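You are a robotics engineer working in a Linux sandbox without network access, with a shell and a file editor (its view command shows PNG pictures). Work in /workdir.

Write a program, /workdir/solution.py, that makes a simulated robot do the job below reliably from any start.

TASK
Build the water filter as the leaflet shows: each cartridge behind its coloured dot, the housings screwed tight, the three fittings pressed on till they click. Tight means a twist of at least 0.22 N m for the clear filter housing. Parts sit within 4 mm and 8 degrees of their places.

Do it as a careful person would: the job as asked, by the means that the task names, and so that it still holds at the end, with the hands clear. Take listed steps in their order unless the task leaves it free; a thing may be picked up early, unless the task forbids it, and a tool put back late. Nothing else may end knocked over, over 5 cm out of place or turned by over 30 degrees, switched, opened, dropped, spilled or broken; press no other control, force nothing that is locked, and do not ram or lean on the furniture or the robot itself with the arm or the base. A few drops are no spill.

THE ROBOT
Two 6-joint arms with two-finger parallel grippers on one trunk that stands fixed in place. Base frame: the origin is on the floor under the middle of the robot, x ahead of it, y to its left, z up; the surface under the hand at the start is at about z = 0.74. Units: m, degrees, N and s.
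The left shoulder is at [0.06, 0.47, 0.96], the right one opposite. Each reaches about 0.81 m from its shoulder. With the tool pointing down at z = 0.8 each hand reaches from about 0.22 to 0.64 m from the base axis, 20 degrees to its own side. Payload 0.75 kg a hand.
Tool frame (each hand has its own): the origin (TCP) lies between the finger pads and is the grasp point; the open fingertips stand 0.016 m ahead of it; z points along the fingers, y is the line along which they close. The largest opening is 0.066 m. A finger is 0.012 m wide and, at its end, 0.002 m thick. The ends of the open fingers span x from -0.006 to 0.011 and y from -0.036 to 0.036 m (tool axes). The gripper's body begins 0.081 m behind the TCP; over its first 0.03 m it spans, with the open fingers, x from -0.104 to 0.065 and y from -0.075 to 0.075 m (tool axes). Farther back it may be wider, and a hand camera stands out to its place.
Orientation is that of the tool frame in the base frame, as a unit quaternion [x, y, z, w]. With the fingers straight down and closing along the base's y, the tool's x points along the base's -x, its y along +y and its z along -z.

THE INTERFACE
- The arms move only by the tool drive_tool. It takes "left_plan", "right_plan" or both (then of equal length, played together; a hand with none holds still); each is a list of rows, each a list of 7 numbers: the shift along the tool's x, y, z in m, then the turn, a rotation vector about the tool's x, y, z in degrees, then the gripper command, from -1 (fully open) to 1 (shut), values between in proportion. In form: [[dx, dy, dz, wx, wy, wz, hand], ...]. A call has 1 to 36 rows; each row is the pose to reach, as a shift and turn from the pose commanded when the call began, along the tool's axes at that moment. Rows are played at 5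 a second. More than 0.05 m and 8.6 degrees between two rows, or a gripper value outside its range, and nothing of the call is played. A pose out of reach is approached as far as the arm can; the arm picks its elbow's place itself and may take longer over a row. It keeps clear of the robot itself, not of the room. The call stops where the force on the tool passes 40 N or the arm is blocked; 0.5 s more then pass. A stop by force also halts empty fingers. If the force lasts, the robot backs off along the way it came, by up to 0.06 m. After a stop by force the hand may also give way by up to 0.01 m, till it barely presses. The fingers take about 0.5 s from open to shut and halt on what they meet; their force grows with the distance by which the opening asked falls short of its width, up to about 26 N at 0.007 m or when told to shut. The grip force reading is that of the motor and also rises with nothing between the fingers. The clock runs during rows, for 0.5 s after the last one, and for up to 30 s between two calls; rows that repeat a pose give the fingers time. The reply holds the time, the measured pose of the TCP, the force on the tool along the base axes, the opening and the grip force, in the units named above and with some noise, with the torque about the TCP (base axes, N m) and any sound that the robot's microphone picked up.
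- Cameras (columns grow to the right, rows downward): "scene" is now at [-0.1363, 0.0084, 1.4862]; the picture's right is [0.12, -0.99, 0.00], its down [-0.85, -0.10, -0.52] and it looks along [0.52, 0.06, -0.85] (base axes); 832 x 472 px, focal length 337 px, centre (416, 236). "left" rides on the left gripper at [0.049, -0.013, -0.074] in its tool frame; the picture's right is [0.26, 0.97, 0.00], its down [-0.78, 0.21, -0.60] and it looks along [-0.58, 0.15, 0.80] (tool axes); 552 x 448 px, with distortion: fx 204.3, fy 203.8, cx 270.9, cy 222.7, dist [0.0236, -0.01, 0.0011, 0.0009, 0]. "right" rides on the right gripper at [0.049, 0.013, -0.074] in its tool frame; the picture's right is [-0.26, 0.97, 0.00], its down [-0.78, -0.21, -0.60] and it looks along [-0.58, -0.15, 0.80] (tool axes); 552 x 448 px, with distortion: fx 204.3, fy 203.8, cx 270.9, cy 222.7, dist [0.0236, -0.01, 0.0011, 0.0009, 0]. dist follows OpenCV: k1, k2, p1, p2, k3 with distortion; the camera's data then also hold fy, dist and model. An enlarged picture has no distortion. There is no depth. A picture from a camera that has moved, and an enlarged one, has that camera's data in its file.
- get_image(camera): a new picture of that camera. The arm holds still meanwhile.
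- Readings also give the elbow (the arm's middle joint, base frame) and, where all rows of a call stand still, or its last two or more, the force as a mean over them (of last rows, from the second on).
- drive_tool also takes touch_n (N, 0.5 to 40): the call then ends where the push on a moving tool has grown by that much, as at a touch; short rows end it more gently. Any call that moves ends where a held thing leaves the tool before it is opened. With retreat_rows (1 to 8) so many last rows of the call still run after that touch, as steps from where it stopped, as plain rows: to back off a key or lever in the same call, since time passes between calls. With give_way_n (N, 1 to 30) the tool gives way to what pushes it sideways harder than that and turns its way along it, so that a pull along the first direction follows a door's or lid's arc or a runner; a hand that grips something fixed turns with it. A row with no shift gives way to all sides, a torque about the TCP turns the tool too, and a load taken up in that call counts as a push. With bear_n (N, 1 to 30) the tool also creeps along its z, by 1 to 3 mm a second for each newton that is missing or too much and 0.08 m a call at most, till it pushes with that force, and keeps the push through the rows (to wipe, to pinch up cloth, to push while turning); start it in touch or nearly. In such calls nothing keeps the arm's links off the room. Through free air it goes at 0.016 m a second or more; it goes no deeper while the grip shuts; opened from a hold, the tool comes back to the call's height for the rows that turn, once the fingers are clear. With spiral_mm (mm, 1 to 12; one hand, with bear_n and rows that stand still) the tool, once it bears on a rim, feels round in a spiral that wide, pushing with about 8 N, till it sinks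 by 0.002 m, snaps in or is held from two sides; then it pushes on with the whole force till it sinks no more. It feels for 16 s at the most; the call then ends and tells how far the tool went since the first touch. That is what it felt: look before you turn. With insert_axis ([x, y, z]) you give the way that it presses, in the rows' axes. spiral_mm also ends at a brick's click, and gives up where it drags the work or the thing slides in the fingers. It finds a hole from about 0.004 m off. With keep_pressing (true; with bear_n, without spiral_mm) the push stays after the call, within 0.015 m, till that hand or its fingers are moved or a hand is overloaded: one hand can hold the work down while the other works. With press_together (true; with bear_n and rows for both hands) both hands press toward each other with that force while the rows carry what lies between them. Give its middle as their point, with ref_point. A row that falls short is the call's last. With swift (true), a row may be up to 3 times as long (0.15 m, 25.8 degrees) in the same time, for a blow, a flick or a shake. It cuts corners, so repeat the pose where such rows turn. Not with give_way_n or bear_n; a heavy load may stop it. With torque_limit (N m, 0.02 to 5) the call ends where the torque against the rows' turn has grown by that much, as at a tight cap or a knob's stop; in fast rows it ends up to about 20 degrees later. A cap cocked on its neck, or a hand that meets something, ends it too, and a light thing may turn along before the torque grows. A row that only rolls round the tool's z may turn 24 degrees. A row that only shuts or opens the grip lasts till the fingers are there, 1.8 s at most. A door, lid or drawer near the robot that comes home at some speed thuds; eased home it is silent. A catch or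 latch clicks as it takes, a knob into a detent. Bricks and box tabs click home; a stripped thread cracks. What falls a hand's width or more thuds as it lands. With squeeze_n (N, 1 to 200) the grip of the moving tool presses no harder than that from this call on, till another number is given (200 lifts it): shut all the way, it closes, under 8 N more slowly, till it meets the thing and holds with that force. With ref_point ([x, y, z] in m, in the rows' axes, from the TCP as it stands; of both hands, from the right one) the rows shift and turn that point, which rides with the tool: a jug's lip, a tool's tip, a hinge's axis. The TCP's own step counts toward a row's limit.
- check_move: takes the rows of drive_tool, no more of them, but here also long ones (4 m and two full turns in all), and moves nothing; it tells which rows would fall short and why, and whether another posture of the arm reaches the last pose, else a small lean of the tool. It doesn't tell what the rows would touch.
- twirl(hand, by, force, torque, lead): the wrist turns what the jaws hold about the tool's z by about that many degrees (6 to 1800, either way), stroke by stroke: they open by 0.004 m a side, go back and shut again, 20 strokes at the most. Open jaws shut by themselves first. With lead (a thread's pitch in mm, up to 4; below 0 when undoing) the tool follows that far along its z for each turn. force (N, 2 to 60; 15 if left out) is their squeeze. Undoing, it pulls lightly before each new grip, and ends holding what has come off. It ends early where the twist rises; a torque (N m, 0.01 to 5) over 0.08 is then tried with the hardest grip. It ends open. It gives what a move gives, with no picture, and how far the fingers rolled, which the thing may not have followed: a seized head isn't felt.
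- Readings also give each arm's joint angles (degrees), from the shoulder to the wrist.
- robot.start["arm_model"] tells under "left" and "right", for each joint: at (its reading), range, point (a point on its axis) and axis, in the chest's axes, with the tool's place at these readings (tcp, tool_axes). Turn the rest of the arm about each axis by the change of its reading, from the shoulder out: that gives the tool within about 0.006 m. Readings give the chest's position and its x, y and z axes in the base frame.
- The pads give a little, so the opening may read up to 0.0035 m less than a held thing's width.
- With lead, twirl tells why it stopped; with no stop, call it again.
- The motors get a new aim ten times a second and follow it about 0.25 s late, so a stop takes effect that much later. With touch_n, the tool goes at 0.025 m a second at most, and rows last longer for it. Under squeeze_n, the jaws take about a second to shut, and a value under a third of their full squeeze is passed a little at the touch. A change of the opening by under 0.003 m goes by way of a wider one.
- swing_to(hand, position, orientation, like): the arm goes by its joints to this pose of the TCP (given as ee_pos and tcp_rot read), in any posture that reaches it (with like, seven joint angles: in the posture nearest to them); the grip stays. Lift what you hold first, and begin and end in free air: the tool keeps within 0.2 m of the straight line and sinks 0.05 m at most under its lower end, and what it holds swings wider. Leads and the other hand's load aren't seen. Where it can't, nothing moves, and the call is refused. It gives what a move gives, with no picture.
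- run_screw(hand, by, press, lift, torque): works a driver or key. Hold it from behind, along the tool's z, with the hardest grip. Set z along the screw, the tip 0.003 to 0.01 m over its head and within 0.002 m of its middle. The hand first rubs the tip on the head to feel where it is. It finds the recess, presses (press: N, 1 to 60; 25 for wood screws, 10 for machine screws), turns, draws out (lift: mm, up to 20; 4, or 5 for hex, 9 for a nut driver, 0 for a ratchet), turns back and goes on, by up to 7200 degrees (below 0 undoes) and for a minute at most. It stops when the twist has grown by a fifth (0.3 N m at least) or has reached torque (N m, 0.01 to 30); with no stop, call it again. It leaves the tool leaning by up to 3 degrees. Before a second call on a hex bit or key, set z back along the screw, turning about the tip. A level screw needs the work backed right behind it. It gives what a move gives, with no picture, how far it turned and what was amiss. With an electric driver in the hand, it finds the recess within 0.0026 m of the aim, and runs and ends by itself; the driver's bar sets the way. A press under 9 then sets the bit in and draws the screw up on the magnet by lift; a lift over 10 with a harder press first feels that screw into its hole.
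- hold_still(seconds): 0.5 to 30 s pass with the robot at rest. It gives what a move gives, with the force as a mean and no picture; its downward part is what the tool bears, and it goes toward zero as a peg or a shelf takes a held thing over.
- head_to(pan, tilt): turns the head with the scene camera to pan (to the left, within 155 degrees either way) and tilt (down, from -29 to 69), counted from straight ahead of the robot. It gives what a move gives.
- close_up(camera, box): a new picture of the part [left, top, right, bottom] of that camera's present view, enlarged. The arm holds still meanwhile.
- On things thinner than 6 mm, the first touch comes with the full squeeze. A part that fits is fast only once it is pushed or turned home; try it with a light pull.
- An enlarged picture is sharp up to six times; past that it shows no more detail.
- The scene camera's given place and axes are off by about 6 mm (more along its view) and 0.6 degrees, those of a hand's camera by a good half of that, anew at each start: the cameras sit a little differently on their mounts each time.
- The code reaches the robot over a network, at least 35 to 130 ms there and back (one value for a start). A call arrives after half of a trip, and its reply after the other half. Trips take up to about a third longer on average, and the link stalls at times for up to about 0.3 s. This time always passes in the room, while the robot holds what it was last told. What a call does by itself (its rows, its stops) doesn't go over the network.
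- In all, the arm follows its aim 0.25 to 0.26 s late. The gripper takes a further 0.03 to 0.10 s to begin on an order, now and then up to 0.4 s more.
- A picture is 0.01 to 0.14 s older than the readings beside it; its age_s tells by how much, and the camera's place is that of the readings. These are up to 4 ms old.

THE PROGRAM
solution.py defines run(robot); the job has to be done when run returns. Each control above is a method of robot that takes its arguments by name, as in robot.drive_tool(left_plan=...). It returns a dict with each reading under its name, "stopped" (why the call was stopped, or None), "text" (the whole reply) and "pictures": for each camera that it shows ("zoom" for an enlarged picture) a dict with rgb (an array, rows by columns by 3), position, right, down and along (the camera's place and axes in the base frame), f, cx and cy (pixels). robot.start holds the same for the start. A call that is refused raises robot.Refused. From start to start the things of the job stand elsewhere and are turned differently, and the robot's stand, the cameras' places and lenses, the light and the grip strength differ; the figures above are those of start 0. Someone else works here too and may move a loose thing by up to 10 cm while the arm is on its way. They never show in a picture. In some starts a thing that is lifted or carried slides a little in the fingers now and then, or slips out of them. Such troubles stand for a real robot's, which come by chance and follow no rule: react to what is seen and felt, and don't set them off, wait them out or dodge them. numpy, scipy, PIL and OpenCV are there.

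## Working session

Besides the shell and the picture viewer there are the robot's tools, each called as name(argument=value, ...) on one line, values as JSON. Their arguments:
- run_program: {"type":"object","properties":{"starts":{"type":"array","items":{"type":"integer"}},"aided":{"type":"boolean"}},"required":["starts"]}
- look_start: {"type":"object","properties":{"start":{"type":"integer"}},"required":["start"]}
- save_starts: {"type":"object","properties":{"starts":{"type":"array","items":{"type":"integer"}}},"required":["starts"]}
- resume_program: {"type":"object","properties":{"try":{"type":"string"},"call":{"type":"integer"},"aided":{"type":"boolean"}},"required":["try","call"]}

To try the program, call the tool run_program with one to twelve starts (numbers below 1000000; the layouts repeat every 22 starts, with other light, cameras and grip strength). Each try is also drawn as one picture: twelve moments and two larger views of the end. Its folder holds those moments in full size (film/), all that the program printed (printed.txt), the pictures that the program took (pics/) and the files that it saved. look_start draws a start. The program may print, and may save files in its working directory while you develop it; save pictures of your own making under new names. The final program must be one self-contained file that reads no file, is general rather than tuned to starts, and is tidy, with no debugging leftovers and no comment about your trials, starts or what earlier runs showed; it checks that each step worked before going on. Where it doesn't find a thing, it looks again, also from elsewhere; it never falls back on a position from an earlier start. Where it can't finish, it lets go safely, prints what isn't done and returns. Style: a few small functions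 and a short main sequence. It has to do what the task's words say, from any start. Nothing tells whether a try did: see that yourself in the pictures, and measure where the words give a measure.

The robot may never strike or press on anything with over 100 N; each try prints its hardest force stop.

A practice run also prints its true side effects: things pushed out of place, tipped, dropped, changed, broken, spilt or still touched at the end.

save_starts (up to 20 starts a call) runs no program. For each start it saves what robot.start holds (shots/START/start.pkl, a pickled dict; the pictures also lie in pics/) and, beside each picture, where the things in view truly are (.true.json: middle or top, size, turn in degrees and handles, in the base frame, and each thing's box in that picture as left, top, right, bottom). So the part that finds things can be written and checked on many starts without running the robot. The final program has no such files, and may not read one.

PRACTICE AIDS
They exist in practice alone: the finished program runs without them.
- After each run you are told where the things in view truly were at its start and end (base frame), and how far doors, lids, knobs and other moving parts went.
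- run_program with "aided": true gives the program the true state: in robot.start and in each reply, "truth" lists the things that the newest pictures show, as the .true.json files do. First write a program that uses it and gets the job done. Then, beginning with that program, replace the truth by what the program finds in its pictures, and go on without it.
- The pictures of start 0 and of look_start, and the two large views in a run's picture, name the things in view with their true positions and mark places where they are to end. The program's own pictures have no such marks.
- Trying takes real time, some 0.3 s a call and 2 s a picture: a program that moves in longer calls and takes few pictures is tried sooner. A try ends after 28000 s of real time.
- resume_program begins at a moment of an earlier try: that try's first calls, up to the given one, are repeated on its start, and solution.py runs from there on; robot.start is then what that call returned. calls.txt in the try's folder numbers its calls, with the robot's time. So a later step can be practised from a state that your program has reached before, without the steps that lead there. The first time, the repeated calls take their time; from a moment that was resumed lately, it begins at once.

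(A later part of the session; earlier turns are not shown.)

run_program(starts=[151,152,153,154,155,156,157,158,159,160,161,162])

```text
start 151: the program ran to its end; ended at 1610 s after 1033 calls; force stops 0; side effects: none; picture: runs/039_start151/film.png
truly, at the start (base frame, m): water filter base middle [0.495, -0.04, 0.767], turned -90.0 degrees; orange sealing ring middle [0.332, 0.211, 0.743], turned -64.0 degrees; white cartridge middle [0.468, 0.143, 0.79], turned 65.0 degrees; blue end piece middle [0.399, 0.128, 0.746], turned -165.0 degrees; orange sealing ring middle [0.326, 0.106, 0.743], turned 91.0 degrees; black cartridge middle [0.444, 0.235, 0.79], turned 96.0 degrees; blue end piece middle [0.387, 0.007, 0.746], turned 73.0 degrees; orange sealing ring middle [0.292, 0.027, 0.743], turned 87.0 degrees; green cartridge middle [0.557, 0.23, 0.79], turned 54.0 degrees; blue end piece middle [0.275, -0.229, 0.746], turned -130.0 degrees; clear filter housing middle [0.511, -0.223, 0.802], turned 91.0 degrees; clear filter housing middle [0.369, -0.294, 0.802], turned 100.0 degrees; clear filter housing middle [0.352, -0.191, 0.802], turned 92.0 degrees; grey inlet elbow middle [0.306, -0.06, 0.755], turned -46.0 degrees; red flow knob middle [0.375, -0.091, 0.75], turned -68.0 degrees; swan neck spout middle [0.284, -0.344, 0.81], turned 127.0 degrees
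truly, at the end (base frame, m): water filter base middle [0.496, -0.04, 0.767], turned -89.0 degrees; orange sealing ring middle [0.52, -0.123, 0.771], turned 166.0 degrees; white cartridge middle [0.517, 0.043, 0.834], turned 64.0 degrees; blue end piece middle [0.517, 0.044, 0.884], turned 115.0 degrees; orange sealing ring middle [0.517, 0.043, 0.771], turned 23.0 degrees; black cartridge middle [0.518, -0.04, 0.834], turned 147.0 degrees; blue end piece middle [0.518, -0.04, 0.884], turned 62.0 degrees; orange sealing ring middle [0.518, -0.039, 0.771], turned 55.0 degrees; green cartridge middle [0.519, -0.123, 0.834], turned -5.0 degrees; blue end piece middle [0.519, -0.123, 0.884], turned 22.0 degrees; clear filter housing middle [0.518, -0.04, 0.836], turned 50.0 degrees; clear filter housing middle [0.516, 0.043, 0.836], turned 41.0 degrees; clear filter housing middle [0.519, -0.123, 0.836], turned 28.0 degrees; grey inlet elbow middle [0.452, 0.067, 0.783], turned -91.0 degrees; red flow knob middle [0.454, -0.081, 0.778], turned -57.0 degrees; swan neck spout middle [0.456, -0.163, 0.838], turned -87.0 degrees
setback: the part has slipped out of the fingers
done: install the ring
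done: install the ring
done: install the ring
done: install the black cartridge
done: install the white cartridge
done: install the green cartridge
done: install the end piece
done: install the end piece
done: install the end piece
done: install the housing
done: screw the housing
setback: the part has slipped out of the fingers
done: install the housing
done: screw the housing
done: install the housing
done: screw the housing
done: install the elbow
done: install the knob
done: install the spout
The water filter is built.

start 152: the program ran to its end; ended at 1430 s after 884 calls; force stops 0; side effects: none; picture: runs/039_start152/film.png
truly, at the start (base frame, m): water filter base middle [0.531, -0.072, 0.767], turned -91.0 degrees; orange sealing ring middle [0.35, 0.192, 0.743], turned 162.0 degrees; white cartridge middle [0.569, 0.112, 0.79], turned 94.0 degrees; blue end piece middle [0.499, 0.164, 0.746], turned -154.0 degrees; orange sealing ring middle [0.378, 0.064, 0.743], turned 53.0 degrees; black cartridge middle [0.429, 0.18, 0.79], turned 90.0 degrees; blue end piece middle [0.454, 0.101, 0.746], turned -25.0 degrees; orange sealing ring middle [0.355, -0.136, 0.743], turned 141.0 degrees; green cartridge middle [0.569, 0.188, 0.79], turned 101.0 degrees; blue end piece middle [0.684, 0.185, 0.746], turned -145.0 degrees; clear filter housing middle [0.536, -0.263, 0.802], turned 79.0 degrees; clear filter housing middle [0.577, -0.361, 0.802], turned 92.0 degrees; clear filter housing middle [0.446, -0.264, 0.802], turned 83.0 degrees; grey inlet elbow middle [0.511, -0.343, 0.755], turned 129.0 degrees; red flow knob middle [0.431, -0.072, 0.75], turned -101.0 degrees; swan neck spout middle [0.34, -0.274, 0.81], turned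 108.0 degrees
truly, at the end (base frame, m): water filter base middle [0.529, -0.072, 0.767], turned -90.0 degrees; orange sealing ring middle [0.55, -0.155, 0.771], turned 91.0 degrees; white cartridge middle [0.552, 0.011, 0.834], turned 33.0 degrees; blue end piece middle [0.552, 0.01, 0.884], turned -84.0 degrees; orange sealing ring middle [0.552, 0.011, 0.771], turned 41.0 degrees; black cartridge middle [0.551, -0.073, 0.834], turned 160.0 degrees; blue end piece middle [0.551, -0.073, 0.884], turned -25.0 degrees; orange sealing ring middle [0.551, -0.072, 0.771], turned 31.0 degrees; green cartridge middle [0.55, -0.155, 0.834], turned 60.0 degrees; blue end piece middle [0.55, -0.155, 0.884], turned 85.0 degrees; clear filter housing middle [0.55, -0.156, 0.836], turned 100.0 degrees; clear filter housing middle [0.551, -0.073, 0.836], turned 60.0 degrees; clear filter housing middle [0.551, 0.01, 0.836], turned 146.0 degrees; grey inlet elbow middle [0.488, 0.035, 0.783], turned -93.0 degrees; red flow knob middle [0.486, -0.112, 0.778], turned -101.0 degrees; swan neck spout middle [0.486, -0.195, 0.838], turned -91.0 degrees
done: install the ring
done: install the ring
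done: install the ring
done: install the black cartridge
done: install the white cartridge
done: install the green cartridge
done: install the end piece
done: install the end piece
done: install the end piece
done: install the housing
done: screw the housing
done: install the housing
done: screw the housing
done: install the housing
done: screw the housing
done: install the elbow
done: install the knob
done: install the spout
The water filter is built.

start 153: the program ran to its end; ended at 1538 s after 976 calls; force stops 0; side effects: none; picture: runs/039_start153/film.png
truly, at the start (base frame, m): water filter base middle [0.545, 0.01, 0.767], turned -90.0 degrees; orange sealing ring middle [0.372, 0.269, 0.743], turned 87.0 degrees; white cartridge middle [0.579, 0.22, 0.79], turned 61.0 degrees; blue end piece middle [0.513, 0.242, 0.746], turned -74.0 degrees; orange sealing ring middle [0.366, 0.182, 0.743], turned 86.0 degrees; black cartridge middle [0.44, 0.227, 0.79], turned 75.0 degrees; blue end piece middle [0.335, -0.071, 0.746], turned -178.0 degrees; orange sealing ring middle [0.334, 0.049, 0.743], turned 18.0 degrees; green cartridge middle [0.598, 0.29, 0.79], turned 76.0 degrees; blue end piece middle [0.435, 0.111, 0.746], turned -167.0 degrees; clear filter housing middle [0.573, -0.186, 0.802], turned 86.0 degrees; clear filter housing middle [0.494, -0.242, 0.802], turned 88.0 degrees; clear filter housing middle [0.437, -0.127, 0.802], turned 99.0 degrees; grey inlet elbow middle [0.357, -0.142, 0.755], turned -100.0 degrees; red flow knob middle [0.452, 0.018, 0.75], turned -123.0 degrees; swan neck spout middle [0.607, -0.292, 0.81], turned 24.0 degrees
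truly, at the end (base frame, m): water filter base middle [0.546, 0.01, 0.767], turned -90.0 degrees; orange sealing ring middle [0.568, -0.072, 0.771], turned 6.0 degrees; white cartridge middle [0.569, 0.093, 0.834], turned -10.0 degrees; blue end piece middle [0.569, 0.01, 0.884], turned -14.0 degrees; orange sealing ring middle [0.569, 0.093, 0.771], turned -13.0 degrees; black cartridge middle [0.568, 0.01, 0.834], turned 154.0 degrees; blue end piece middle [0.569, 0.093, 0.884], turned -158.0 degrees; orange sealing ring middle [0.567, 0.01, 0.771], turned 97.0 degrees; green cartridge middle [0.568, -0.073, 0.834], turned 6.0 degrees; blue end piece middle [0.568, -0.073, 0.884], turned 161.0 degrees; clear filter housing middle [0.568, -0.073, 0.836], turned 75.0 degrees; clear filter housing middle [0.568, 0.093, 0.836], turned 130.0 degrees; clear filter housing middle [0.568, 0.01, 0.836], turned 101.0 degrees; grey inlet elbow middle [0.505, 0.118, 0.783], turned -93.0 degrees; red flow knob middle [0.504, -0.029, 0.778], turned -153.0 degrees; swan neck spout middle [0.503, -0.112, 0.838], turned -91.0 degrees
done: install the ring
done: install the ring
setback: the ring is not where it was
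done: install the ring
done: install the black cartridge
done: install the white cartridge
done: install the green cartridge
done: install the end piece
done: install the end piece
done: install the end piece
done: install the housing
done: screw the housing
done: install the housing
done: screw the housing
done: install the housing
done: screw the housing
done: install the elbow
done: install the knob
done: install the spout
The water filter is built.

start 154: the program ran to its end; ended at 1416 s after 913 calls; force stops 0; side effects: none; picture: runs/039_start154/film.png
truly, at the start (base frame, m): water filter base middle [0.507, 0.076, 0.767], turned -89.0 degrees; orange sealing ring middle [0.347, 0.318, 0.743], turned 85.0 degrees; white cartridge middle [0.546, 0.245, 0.79], turned 0.0 degrees; blue end piece middle [0.315, 0.142, 0.746], turned 149.0 degrees; orange sealing ring middle [0.302, 0.236, 0.743], turned 93.0 degrees; black cartridge middle [0.42, 0.304, 0.79], turned 93.0 degrees; blue end piece middle [0.285, -0.016, 0.746], turned 125.0 degrees; orange sealing ring middle [0.311, 0.068, 0.743], turned 18.0 degrees; green cartridge middle [0.539, 0.34, 0.79], turned 69.0 degrees; blue end piece middle [0.388, 0.069, 0.746], turned 65.0 degrees; clear filter housing middle [0.529, -0.134, 0.802], turned -172.0 degrees; clear filter housing middle [0.504, -0.244, 0.802], turned 126.0 degrees; clear filter housing middle [0.369, -0.066, 0.802], turned 66.0 degrees; grey inlet elbow middle [0.382, 0.153, 0.755], turned 144.0 degrees; red flow knob middle [0.386, -0.185, 0.75], turned -17.0 degrees; swan neck spout middle [0.3, -0.173, 0.81], turned -85.0 degrees
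truly, at the end (base frame, m): water filter base middle [0.502, 0.079, 0.767], turned -91.0 degrees; orange sealing ring middle [0.523, -0.004, 0.771], turned -17.0 degrees; white cartridge middle [0.526, 0.162, 0.834], turned 10.0 degrees; blue end piece middle [0.527, 0.162, 0.884], turned 148.0 degrees; orange sealing ring middle [0.525, 0.162, 0.771], turned -155.0 degrees; black cartridge middle [0.524, 0.079, 0.834], turned -18.0 degrees; blue end piece middle [0.523, -0.004, 0.884], turned -175.0 degrees; orange sealing ring middle [0.524, 0.078, 0.771], turned 37.0 degrees; green cartridge middle [0.523, -0.004, 0.834], turned 162.0 degrees; blue end piece middle [0.524, 0.079, 0.884], turned 73.0 degrees; clear filter housing middle [0.522, -0.004, 0.836], turned -109.0 degrees; clear filter housing middle [0.526, 0.162, 0.836], turned 156.0 degrees; clear filter housing middle [0.524, 0.079, 0.836], turned 65.0 degrees; grey inlet elbow middle [0.462, 0.188, 0.783], turned -91.0 degrees; red flow knob middle [0.459, 0.04, 0.778], turned -128.0 degrees; swan neck spout middle [0.458, -0.042, 0.838], turned -90.0 degrees
done: install the ring
done: install the ring
done: install the ring
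done: install the black cartridge
done: install the white cartridge
done: install the green cartridge
done: install the end piece
done: install the end piece
done: install the end piece
done: install the housing
done: screw the housing
done: install the housing
done: screw the housing
done: install the housing
done: screw the housing
done: install the elbow
done: install the knob
done: install the spout
The water filter is built.

start 155: the program ran to its end; ended at 1454 s after 964 calls; force stops 0; side effects: none; picture: runs/039_start155/film.png
truly, at the start (base frame, m): water filter base middle [0.495, -0.04, 0.767], turned -90.0 degrees; orange sealing ring middle [0.3, 0.228, 0.743], turned -122.0 degrees; white cartridge middle [0.512, 0.127, 0.79], turned 95.0 degrees; blue end piece middle [0.382, 0.079, 0.746], turned 171.0 degrees; orange sealing ring middle [0.305, 0.093, 0.743], turned -53.0 degrees; black cartridge middle [0.417, 0.242, 0.79], turned 88.0 degrees; blue end piece middle [0.405, 0.162, 0.746], turned 133.0 degrees; orange sealing ring middle [0.291, 0.001, 0.743], turned 80.0 degrees; green cartridge middle [0.493, 0.208, 0.79], turned 87.0 degrees; blue end piece middle [0.361, -0.162, 0.746], turned 53.0 degrees; clear filter housing middle [0.523, -0.258, 0.802], turned 82.0 degrees; clear filter housing middle [0.324, -0.272, 0.802], turned 65.0 degrees; clear filter housing middle [0.427, -0.252, 0.802], turned 127.0 degrees; grey inlet elbow middle [0.37, 0.018, 0.755], turned 147.0 degrees; red flow knob middle [0.334, -0.1, 0.75], turned 0.0 degrees; swan neck spout middle [0.648, -0.321, 0.81], turned 129.0 degrees
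truly, at the end (base frame, m): water filter base middle [0.495, -0.039, 0.767], turned -88.0 degrees; orange sealing ring middle [0.519, -0.121, 0.771], turned -99.0 degrees; white cartridge middle [0.515, 0.045, 0.834], turned 6.0 degrees; blue end piece middle [0.519, -0.121, 0.884], turned 152.0 degrees; orange sealing ring middle [0.515, 0.044, 0.771], turned -71.0 degrees; black cartridge middle [0.517, -0.038, 0.834], turned -1.0 degrees; blue end piece middle [0.515, 0.045, 0.884], turned -136.0 degrees; orange sealing ring middle [0.517, -0.038, 0.771], turned 42.0 degrees; green cartridge middle [0.519, -0.121, 0.834], turned 48.0 degrees; blue end piece middle [0.518, -0.038, 0.884], turned 145.0 degrees; clear filter housing middle [0.517, -0.039, 0.836], turned 6.0 degrees; clear filter housing middle [0.519, -0.121, 0.836], turned -34.0 degrees; clear filter housing middle [0.515, 0.044, 0.836], turned 120.0 degrees; grey inlet elbow middle [0.451, 0.067, 0.783], turned -90.0 degrees; red flow knob middle [0.454, -0.08, 0.778], turned 21.0 degrees; swan neck spout middle [0.457, -0.163, 0.838], turned -86.0 degrees
done: install the ring
done: install the ring
done: install the ring
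done: install the black cartridge
done: install the white cartridge
done: install the green cartridge
done: install the end piece
done: install the end piece
done: install the end piece
done: install the housing
done: screw the housing
done: install the housing
done: screw the housing
done: install the housing
done: screw the housing
done: install the elbow
done: install the knob
done: install the spout
The water filter is built.

start 156: the program ran to its end; ended at 7203 s after 2165 calls; force stops 0; side effects: wf spout on the floor; picture: runs/039_start156/film.png
truly, at the start (base frame, m): water filter base middle [0.529, 0.025, 0.767], turned -90.0 degrees; orange sealing ring middle [0.36, 0.265, 0.743], turned 160.0 degrees; white cartridge middle [0.584, 0.216, 0.79], turned 91.0 degrees; blue end piece middle [0.515, 0.196, 0.746], turned -126.0 degrees; orange sealing ring middle [0.402, 0.176, 0.743], turned 107.0 degrees; black cartridge middle [0.457, 0.292, 0.79], turned 85.0 degrees; blue end piece middle [0.566, 0.29, 0.746], turned -56.0 degrees; orange sealing ring middle [0.37, 0.093, 0.743], turned 87.0 degrees; green cartridge middle [0.687, 0.275, 0.79], turned 69.0 degrees; blue end piece middle [0.43, -0.008, 0.746], turned -79.0 degrees; clear filter housing middle [0.524, -0.165, 0.802], turned 93.0 degrees; clear filter housing middle [0.612, -0.305, 0.802], turned 5.0 degrees; clear filter housing middle [0.382, -0.181, 0.802], turned 85.0 degrees; grey inlet elbow middle [0.36, -0.11, 0.755], turned -75.0 degrees; red flow knob middle [0.335, -0.255, 0.75], turned 149.0 degrees; swan neck spout middle [0.35, -0.004, 0.81], turned 119.0 degrees
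truly, at the end (base frame, m): water filter base middle [0.529, 0.027, 0.767], turned -90.0 degrees; orange sealing ring middle [0.551, -0.055, 0.771], turned 31.0 degrees; white cartridge middle [0.55, 0.11, 0.834], turned 75.0 degrees; blue end piece middle [0.55, 0.11, 0.884], turned -136.0 degrees; orange sealing ring middle [0.55, 0.11, 0.771], turned 16.0 degrees; black cartridge middle [0.55, 0.028, 0.834], turned -16.0 degrees; blue end piece middle [0.55, 0.028, 0.884], turned -147.0 degrees; orange sealing ring middle [0.55, 0.028, 0.771], turned 166.0 degrees; green cartridge middle [0.552, -0.055, 0.834], turned 118.0 degrees; blue end piece middle [0.552, -0.055, 0.884], turned -88.0 degrees; clear filter housing middle [0.551, -0.056, 0.836], turned -116.0 degrees; clear filter housing middle [0.55, 0.11, 0.836], turned 5.0 degrees; clear filter housing middle [0.551, 0.027, 0.836], turned 142.0 degrees; grey inlet elbow middle [0.486, 0.134, 0.783], turned -92.0 degrees; red flow knob middle [0.487, -0.013, 0.778], turned -10.0 degrees; swan neck spout middle [0.589, -0.343, 0.01], turned 39.0 degrees
done: install the ring
done: install the ring
done: install the ring
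done: install the black cartridge
done: install the white cartridge
done: install the green cartridge
done: install the end piece
done: install the end piece
done: install the end piece
done: install the housing
done: screw the housing
setback: the part has slipped out of the fingers
done: install the housing
done: screw the housing
done: install the housing
done: screw the housing
done: install the elbow
done: install the knob
setback: the spout is not where it was
setback: the spout is not in the fingers
setback: the spout is not where it was
setback: the fallen spout is not where it was
setback: the spout is not where it was
setback: no spout is to be seen
setback: no spout is to be seen
setback: no spout is to be seen
Not done: could not install the spout
Still to be fitted: spout

start 157: the program ran to its end; ended at 1506 s after 1048 calls; force stops 0; side effects: none; picture: runs/039_start157/film.png
truly, at the start (base frame, m): water filter base middle [0.579, -0.135, 0.767], turned -92.0 degrees; orange sealing ring middle [0.394, 0.125, 0.743], turned -18.0 degrees; white cartridge middle [0.609, 0.059, 0.79], turned 94.0 degrees; blue end piece middle [0.537, 0.034, 0.746], turned 101.0 degrees; orange sealing ring middle [0.446, 0.03, 0.743], turned 17.0 degrees; black cartridge middle [0.5, 0.107, 0.79], turned 95.0 degrees; orange sealing ring middle [0.399, -0.08, 0.743], turned 100.0 degrees; green cartridge middle [0.639, 0.132, 0.79], turned 41.0 degrees; blue end piece middle [0.463, -0.037, 0.746], turned -83.0 degrees; clear filter housing middle [0.585, -0.311, 0.802], turned 87.0 degrees; clear filter housing middle [0.617, -0.435, 0.802], turned 110.0 degrees; clear filter housing middle [0.458, -0.246, 0.802], turned 115.0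 degrees; grey inlet elbow middle [0.361, 0.057, 0.755], turned 157.0 degrees; red flow knob middle [0.395, -0.171, 0.75], turned -67.0 degrees; swan neck spout middle [0.43, -0.354, 0.81], turned 8.0 degrees; nylon wheel middle [0.407, -0.52, 0.745], turned 90.0 degrees
truly, at the end (base frame, m): water filter base middle [0.58, -0.13, 0.767], turned -93.0 degrees; orange sealing ring middle [0.598, -0.214, 0.771], turned -121.0 degrees; white cartridge middle [0.606, -0.049, 0.834], turned 51.0 degrees; blue end piece middle [0.598, -0.214, 0.884], turned 118.0 degrees; orange sealing ring middle [0.606, -0.049, 0.771], turned -6.0 degrees; black cartridge middle [0.602, -0.131, 0.834], turned 122.0 degrees; blue end piece middle [0.606, -0.049, 0.884], turned -57.0 degrees; orange sealing ring middle [0.603, -0.132, 0.771], turned 17.0 degrees; green cartridge middle [0.598, -0.214, 0.834], turned 8.0 degrees; blue end piece middle [0.603, -0.131, 0.884], turned -105.0 degrees; clear filter housing middle [0.598, -0.214, 0.836], turned 98.0 degrees; clear filter housing middle [0.602, -0.131, 0.836], turned 88.0 degrees; clear filter housing middle [0.606, -0.048, 0.836], turned 155.0 degrees; grey inlet elbow middle [0.544, -0.021, 0.783], turned -97.0 degrees; red flow knob middle [0.536, -0.168, 0.778], turned 131.0 degrees; swan neck spout middle [0.532, -0.251, 0.838], turned -93.0 degrees
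done: install the ring
done: install the ring
done: install the ring
done: install the black cartridge
done: install the white cartridge
done: install the green cartridge
done: install the end piece
done: install the end piece
done: install the end piece
done: install the housing
done: screw the housing
done: install the housing
done: screw the housing
done: install the housing
done: screw the housing
done: install the elbow
done: install the knob
setback: the spout does not sit right
done: install the spout
The water filter is built.

start 158: the program ran to its end; ended at 1272 s after 820 calls; force stops 0; side effects: none; picture: runs/039_start158/film.png
truly, at the start (base frame, m): water filter base middle [0.507, 0.043, 0.767], turned -89.0 degrees; orange sealing ring middle [0.339, 0.329, 0.743], turned 107.0 degrees; white cartridge middle [0.486, 0.277, 0.79], turned 114.0 degrees; blue end piece middle [0.389, 0.241, 0.746], turned -164.0 degrees; orange sealing ring middle [0.298, 0.227, 0.743], turned 108.0 degrees; black cartridge middle [0.433, 0.347, 0.79], turned 86.0 degrees; blue end piece middle [0.281, -0.039, 0.746], turned -143.0 degrees; orange sealing ring middle [0.325, 0.107, 0.743], turned 71.0 degrees; green cartridge middle [0.518, 0.339, 0.79], turned -122.0 degrees; blue end piece middle [0.355, -0.229, 0.746], turned -141.0 degrees; clear filter housing middle [0.532, -0.132, 0.802], turned 82.0 degrees; clear filter housing middle [0.507, -0.24, 0.802], turned 121.0 degrees; clear filter housing middle [0.368, -0.121, 0.802], turned 72.0 degrees; grey inlet elbow middle [0.351, 0.028, 0.755], turned -131.0 degrees; red flow knob middle [0.397, 0.141, 0.75], turned 81.0 degrees; swan neck spout middle [0.293, -0.144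, 0.81], turned -92.0 degrees
truly, at the end (base frame, m): water filter base middle [0.506, 0.045, 0.767], turned -88.0 degrees; orange sealing ring middle [0.531, -0.037, 0.771], turned -33.0 degrees; white cartridge middle [0.525, 0.129, 0.834], turned 27.0 degrees; blue end piece middle [0.525, 0.129, 0.884], turned -173.0 degrees; orange sealing ring middle [0.525, 0.129, 0.771], turned 8.0 degrees; black cartridge middle [0.528, 0.046, 0.834], turned 57.0 degrees; blue end piece middle [0.529, 0.046, 0.884], turned -51.0 degrees; orange sealing ring middle [0.529, 0.046, 0.771], turned -178.0 degrees; green cartridge middle [0.53, -0.037, 0.834], turned 169.0 degrees; blue end piece middle [0.53, -0.037, 0.884], turned 111.0 degrees; clear filter housing middle [0.531, -0.037, 0.836], turned 77.0 degrees; clear filter housing middle [0.526, 0.129, 0.836], turned 154.0 degrees; clear filter housing middle [0.528, 0.046, 0.836], turned 113.0 degrees; grey inlet elbow middle [0.461, 0.151, 0.783], turned -89.0 degrees; red flow knob middle [0.465, 0.004, 0.778], turned -141.0 degrees; swan neck spout middle [0.466, -0.079, 0.838], turned -94.0 degrees
done: install the ring
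done: install the ring
done: install the ring
done: install the black cartridge
done: install the white cartridge
done: install the green cartridge
done: install the end piece
done: install the end piece
done: install the end piece
done: install the housing
done: screw the housing
done: install the housing
done: screw the housing
done: install the housing
done: screw the housing
done: install the elbow
setback: the knob is not where it was
done: install the knob
done: install the spout
The water filter is built.

start 159: the program ran to its end; ended at 1585 s after 1023 calls; force stops 0; side effects: none; picture: runs/039_start159/film.png
truly, at the start (base frame, m): water filter base middle [0.545, 0.01, 0.767], turned -90.0 degrees; orange sealing ring middle [0.648, 0.286, 0.743], turned -13.0 degrees; white cartridge middle [0.576, 0.224, 0.79], turned -8.0 degrees; blue end piece middle [0.33, 0.115, 0.746], turned 70.0 degrees; orange sealing ring middle [0.432, -0.069, 0.743], turned -24.0 degrees; black cartridge middle [0.386, 0.155, 0.79], turned 72.0 degrees; blue end piece middle [0.333, 0.248, 0.746], turned -24.0 degrees; orange sealing ring middle [0.333, -0.09, 0.743], turned -24.0 degrees; green cartridge middle [0.576, 0.282, 0.79], turned 112.0 degrees; blue end piece middle [0.501, -0.188, 0.746], turned -1.0 degrees; clear filter housing middle [0.575, -0.175, 0.802], turned -111.0 degrees; clear filter housing middle [0.585, -0.276, 0.802], turned 78.0 degrees; clear filter housing middle [0.434, -0.163, 0.802], turned 82.0 degrees; grey inlet elbow middle [0.422, 0.043, 0.755], turned -98.0 degrees; red flow knob middle [0.437, 0.102, 0.75], turned 13.0 degrees; swan neck spout middle [0.438, -0.285, 0.81], turned -23.0 degrees
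truly, at the end (base frame, m): water filter base middle [0.547, 0.015, 0.767], turned -89.0 degrees; orange sealing ring middle [0.57, -0.067, 0.771], turned 89.0 degrees; white cartridge middle [0.569, 0.098, 0.834], turned -98.0 degrees; blue end piece middle [0.57, 0.015, 0.884], turned -9.0 degrees; orange sealing ring middle [0.569, 0.097, 0.771], turned -15.0 degrees; black cartridge middle [0.57, 0.015, 0.834], turned -7.0 degrees; blue end piece middle [0.569, 0.098, 0.884], turned -144.0 degrees; orange sealing ring middle [0.57, 0.015, 0.771], turned 78.0 degrees; green cartridge middle [0.57, -0.068, 0.834], turned 42.0 degrees; blue end piece middle [0.57, -0.068, 0.884], turned 83.0 degrees; clear filter housing middle [0.568, 0.098, 0.836], turned -108.0 degrees; clear filter housing middle [0.57, -0.068, 0.836], turned 29.0 degrees; clear filter housing middle [0.569, 0.015, 0.836], turned 78.0 degrees; grey inlet elbow middle [0.504, 0.121, 0.783], turned -92.0 degrees; red flow knob middle [0.505, -0.026, 0.778], turned -46.0 degrees; swan neck spout middle [0.506, -0.108, 0.838], turned -89.0 degrees
setback: the ring is not where it was
done: install the ring
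done: install the ring
done: install the ring
done: install the black cartridge
done: install the white cartridge
done: install the green cartridge
done: install the end piece
done: install the end piece
done: install the end piece
done: install the housing
done: screw the housing
done: install the housing
done: screw the housing
done: install the housing
done: screw the housing
done: install the elbow
done: install the knob
done: install the spout
The water filter is built.

start 160: the program ran to its end; ended at 497 s after 401 calls; force stops 0; side effects: wf cartridge2 on the floor; picture: runs/039_start160/film.png
truly, at the start (base frame, m): water filter base middle [0.492, -0.019, 0.767], turned -89.0 degrees; orange sealing ring middle [0.298, 0.216, 0.743], turned -75.0 degrees; white cartridge middle [0.503, 0.155, 0.79], turned 97.0 degrees; blue end piece middle [0.373, 0.179, 0.746], turned 92.0 degrees; orange sealing ring middle [0.298, 0.112, 0.743], turned 99.0 degrees; black cartridge middle [0.436, 0.166, 0.79], turned 84.0 degrees; blue end piece middle [0.387, 0.054, 0.746], turned 158.0 degrees; orange sealing ring middle [0.307, 0.021, 0.743], turned 76.0 degrees; green cartridge middle [0.473, 0.231, 0.79], turned 91.0 degrees; blue end piece middle [0.456, -0.178, 0.746], turned -103.0 degrees; clear filter housing middle [0.528, -0.27, 0.802], turned 91.0 degrees; clear filter housing middle [0.407, -0.298, 0.802], turned 66.0 degrees; clear filter housing middle [0.372, -0.199, 0.802], turned 83.0 degrees; grey inlet elbow middle [0.303, -0.119, 0.755], turned 161.0 degrees; red flow knob middle [0.377, -0.074, 0.75], turned 160.0 degrees; swan neck spout middle [0.306, -0.232, 0.81], turned 97.0 degrees
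truly, at the end (base frame, m): water filter base middle [0.492, -0.019, 0.767], turned -89.0 degrees; orange sealing ring middle [0.516, -0.102, 0.771], turned 156.0 degrees; white cartridge middle [0.513, 0.065, 0.834], turned 107.0 degrees; blue end piece middle [0.373, 0.179, 0.746], turned 92.0 degrees; orange sealing ring middle [0.513, 0.064, 0.771], turned 109.0 degrees; black cartridge middle [0.514, -0.018, 0.834], turned 7.0 degrees; blue end piece middle [0.387, 0.054, 0.746], turned 158.0 degrees; orange sealing ring middle [0.514, -0.018, 0.771], turned 130.0 degrees; green cartridge middle [0.286, 0.762, 0.018], turned -157.0 degrees; blue end piece middle [0.456, -0.178, 0.746], turned -103.0 degrees; clear filter housing middle [0.528, -0.27, 0.802], turned 91.0 degrees; clear filter housing middle [0.407, -0.298, 0.802], turned 66.0 degrees; clear filter housing middle [0.372, -0.199, 0.802], turned 83.0 degrees; grey inlet elbow middle [0.303, -0.119, 0.755], turned 161.0 degrees; red flow knob middle [0.377, -0.074, 0.75], turned 160.0 degrees; swan neck spout middle [0.306, -0.232, 0.81], turned 97.0 degrees
done: install the ring
done: install the ring
done: install the ring
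done: install the black cartridge
done: install the white cartridge
setback: the part has slipped out of the fingers
setback: no green cartridge is to be seen
setback: no green cartridge is to be seen
setback: no green cartridge is to be seen
Not done: could not install the green cartridge
Still to be fitted: end piece, housing, end piece, housing, end piece, housing, green cartridge, elbow, knob, spout

start 161: the program ran to its end; ended at 1289 s after 838 calls; force stops 0; side effects: none; picture: runs/039_start161/film.png
truly, at the start (base frame, m): water filter base middle [0.448, -0.006, 0.767], turned -89.0 degrees; orange sealing ring middle [0.359, 0.241, 0.743], turned -2.0 degrees; white cartridge middle [0.443, 0.187, 0.79], turned -123.0 degrees; blue end piece middle [0.234, -0.005, 0.746], turned -7.0 degrees; orange sealing ring middle [0.267, 0.266, 0.743], turned 5.0 degrees; black cartridge middle [0.374, 0.171, 0.79], turned 74.0 degrees; blue end piece middle [0.251, 0.047, 0.746], turned 82.0 degrees; orange sealing ring middle [0.247, 0.126, 0.743], turned 80.0 degrees; green cartridge middle [0.434, 0.28, 0.79], turned 124.0 degrees; blue end piece middle [0.342, -0.019, 0.746], turned 84.0 degrees; clear filter housing middle [0.476, -0.197, 0.802], turned 89.0 degrees; clear filter housing middle [0.45, -0.297, 0.802], turned 78.0 degrees; clear filter housing middle [0.308, -0.089, 0.802], turned 106.0 degrees; grey inlet elbow middle [0.381, -0.292, 0.755], turned -151.0 degrees; red flow knob middle [0.313, -0.283, 0.75], turned -115.0 degrees; swan neck spout middle [0.26, -0.223, 0.81], turned -95.0 degrees
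truly, at the end (base frame, m): water filter base middle [0.448, -0.006, 0.767], turned -89.0 degrees; orange sealing ring middle [0.472, -0.089, 0.771], turned -73.0 degrees; white cartridge middle [0.469, 0.077, 0.834], turned -132.0 degrees; blue end piece middle [0.472, -0.089, 0.884], turned -136.0 degrees; orange sealing ring middle [0.47, 0.076, 0.771], turned -74.0 degrees; black cartridge middle [0.47, -0.006, 0.834], turned -16.0 degrees; blue end piece middle [0.47, -0.006, 0.884], turned -177.0 degrees; orange sealing ring middle [0.47, -0.007, 0.771], turned -150.0 degrees; green cartridge middle [0.472, -0.089, 0.834], turned 44.0 degrees; blue end piece middle [0.469, 0.076, 0.884], turned 105.0 degrees; clear filter housing middle [0.471, -0.089, 0.836], turned 91.0 degrees; clear filter housing middle [0.469, 0.077, 0.836], turned 112.0 degrees; clear filter housing middle [0.47, -0.006, 0.836], turned 172.0 degrees; grey inlet elbow middle [0.406, 0.1, 0.783], turned -95.0 degrees; red flow knob middle [0.407, -0.047, 0.778], turned 76.0 degrees; swan neck spout middle [0.406, -0.129, 0.838], turned -92.0 degrees
done: install the ring
done: install the ring
done: install the ring
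done: install the black cartridge
done: install the white cartridge
done: install the green cartridge
done: install the end piece
done: install the end piece
done: install the end piece
done: install the housing
done: screw the housing
done: install the housing
done: screw the housing
done: install the housing
done: screw the housing
done: install the elbow
done: install the knob
done: install the spout
The water filter is built.

start 162: the program ran to its end; ended at 1380 s after 896 calls; force stops 0; side effects: none; picture: runs/039_start162/film.png
truly, at the start (base frame, m): water filter base middle [0.504, -0.131, 0.767], turned -89.0 degrees; orange sealing ring middle [0.345, 0.107, 0.743], turned 87.0 degrees; white cartridge middle [0.5, 0.049, 0.79], turned -144.0 degrees; blue end piece middle [0.413, 0.033, 0.746], turned -157.0 degrees; orange sealing ring middle [0.331, 0.028, 0.743], turned 92.0 degrees; black cartridge middle [0.436, 0.126, 0.79], turned 72.0 degrees; blue end piece middle [0.396, -0.084, 0.746], turned 81.0 degrees; orange sealing ring middle [0.316, -0.092, 0.743], turned -45.0 degrees; green cartridge middle [0.606, 0.113, 0.79], turned 101.0 degrees; blue end piece middle [0.403, -0.182, 0.746], turned 108.0 degrees; clear filter housing middle [0.522, -0.333, 0.802], turned 96.0 degrees; clear filter housing middle [0.413, -0.408, 0.802], turned 99.0 degrees; clear filter housing middle [0.403, -0.318, 0.802], turned 91.0 degrees; grey inlet elbow middle [0.334, -0.204, 0.755], turned -73.0 degrees; red flow knob middle [0.279, -0.213, 0.75], turned -16.0 degrees; swan neck spout middle [0.308, -0.399, 0.81], turned 131.0 degrees
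truly, at the end (base frame, m): water filter base middle [0.504, -0.131, 0.767], turned -88.0 degrees; orange sealing ring middle [0.529, -0.213, 0.771], turned -11.0 degrees; white cartridge middle [0.523, -0.048, 0.834], turned 158.0 degrees; blue end piece middle [0.523, -0.048, 0.884], turned -155.0 degrees; orange sealing ring middle [0.523, -0.047, 0.771], turned -8.0 degrees; black cartridge middle [0.525, -0.131, 0.834], turned 107.0 degrees; blue end piece middle [0.526, -0.13, 0.884], turned 72.0 degrees; orange sealing ring middle [0.526, -0.13, 0.771], turned -52.0 degrees; green cartridge middle [0.528, -0.214, 0.834], turned 13.0 degrees; blue end piece middle [0.528, -0.214, 0.884], turned 109.0 degrees; clear filter housing middle [0.526, -0.131, 0.836], turned 107.0 degrees; clear filter housing middle [0.529, -0.214, 0.836], turned 134.0 degrees; clear filter housing middle [0.523, -0.048, 0.836], turned -137.0 degrees; grey inlet elbow middle [0.458, -0.026, 0.783], turned -90.0 degrees; red flow knob middle [0.463, -0.173, 0.778], turned 157.0 degrees; swan neck spout middle [0.466, -0.255, 0.838], turned -88.0 degrees
done: install the ring
setback: the ring is not where it was
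done: install the ring
done: install the ring
done: install the black cartridge
done: install the white cartridge
done: install the green cartridge
done: install the end piece
done: install the end piece
done: install the end piece
done: install the housing
done: screw the housing
done: install the housing
done: screw the housing
done: install the housing
done: screw the housing
done: install the elbow
done: install the knob
setback: the spout does not sit right
done: install the spout
The water filter is built.
```

```bash
cd /workdir; cat src/*.py | cmp - solution.py && echo same; ls runs/039_start156 runs/039_start156/film; grep -n "" runs/039_start156/calls.txt | sed -n '1,3p'
```

```text
same
runs/039_start156:
calls.txt
film
film.png
pics
printed.txt
solution.py

runs/039_start156/film:
00_0s.png
01_87s.png
02_232s.png
03_603s.png
04_993s.png
05_1568s.png
06_2549s.png
07_3157s.png
08_3902s.png
09_4822s.png
10_5958s.png
11_7203s.png
1:1 0.8 s drive_tool
2:2 2.3 s swing_to
3:3 3.2 s drive_tool
```

View /workdir/runs/039_start156/film.png

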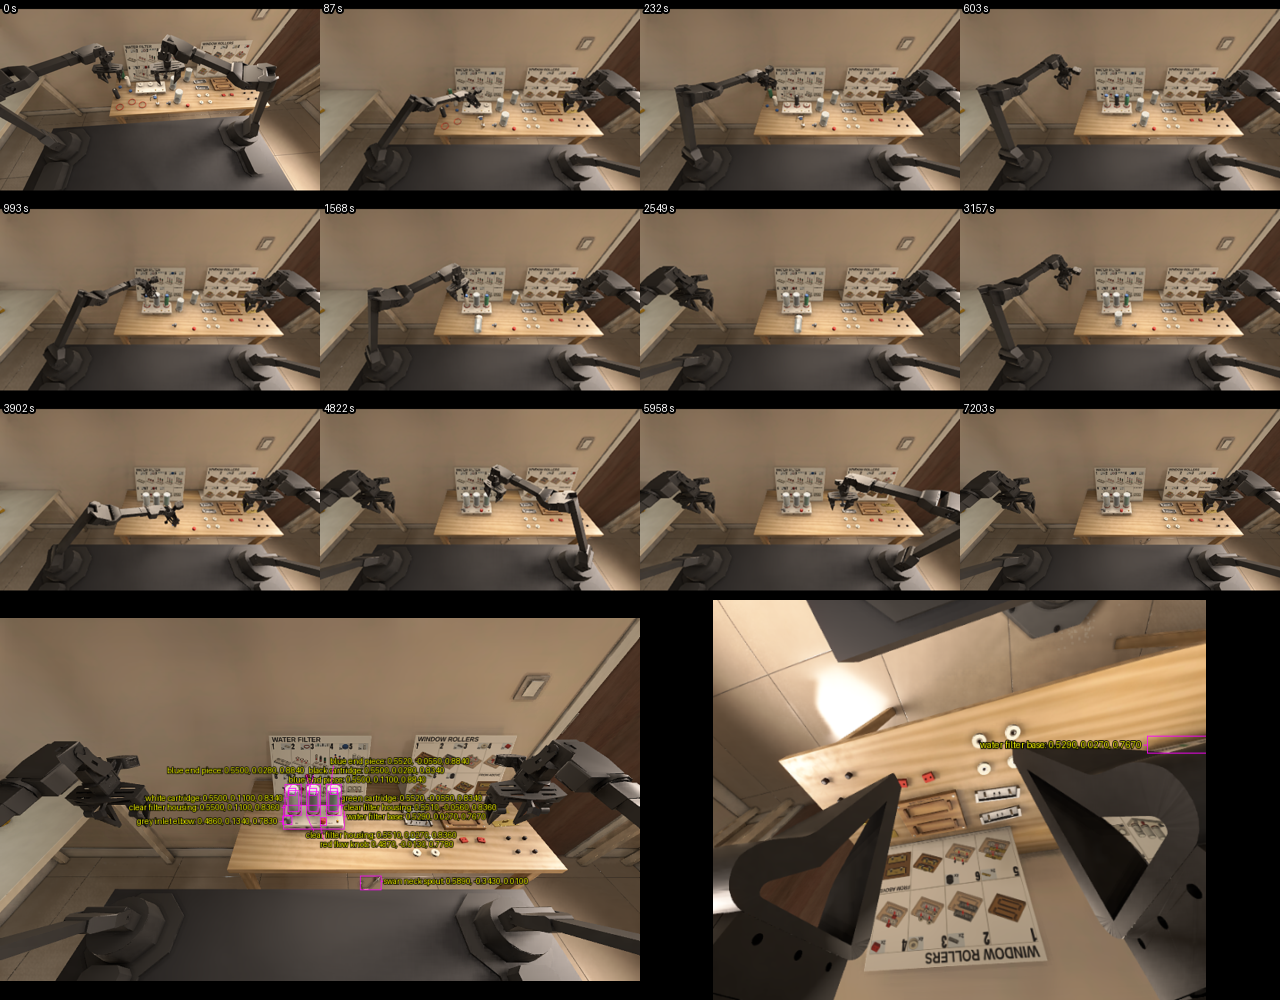

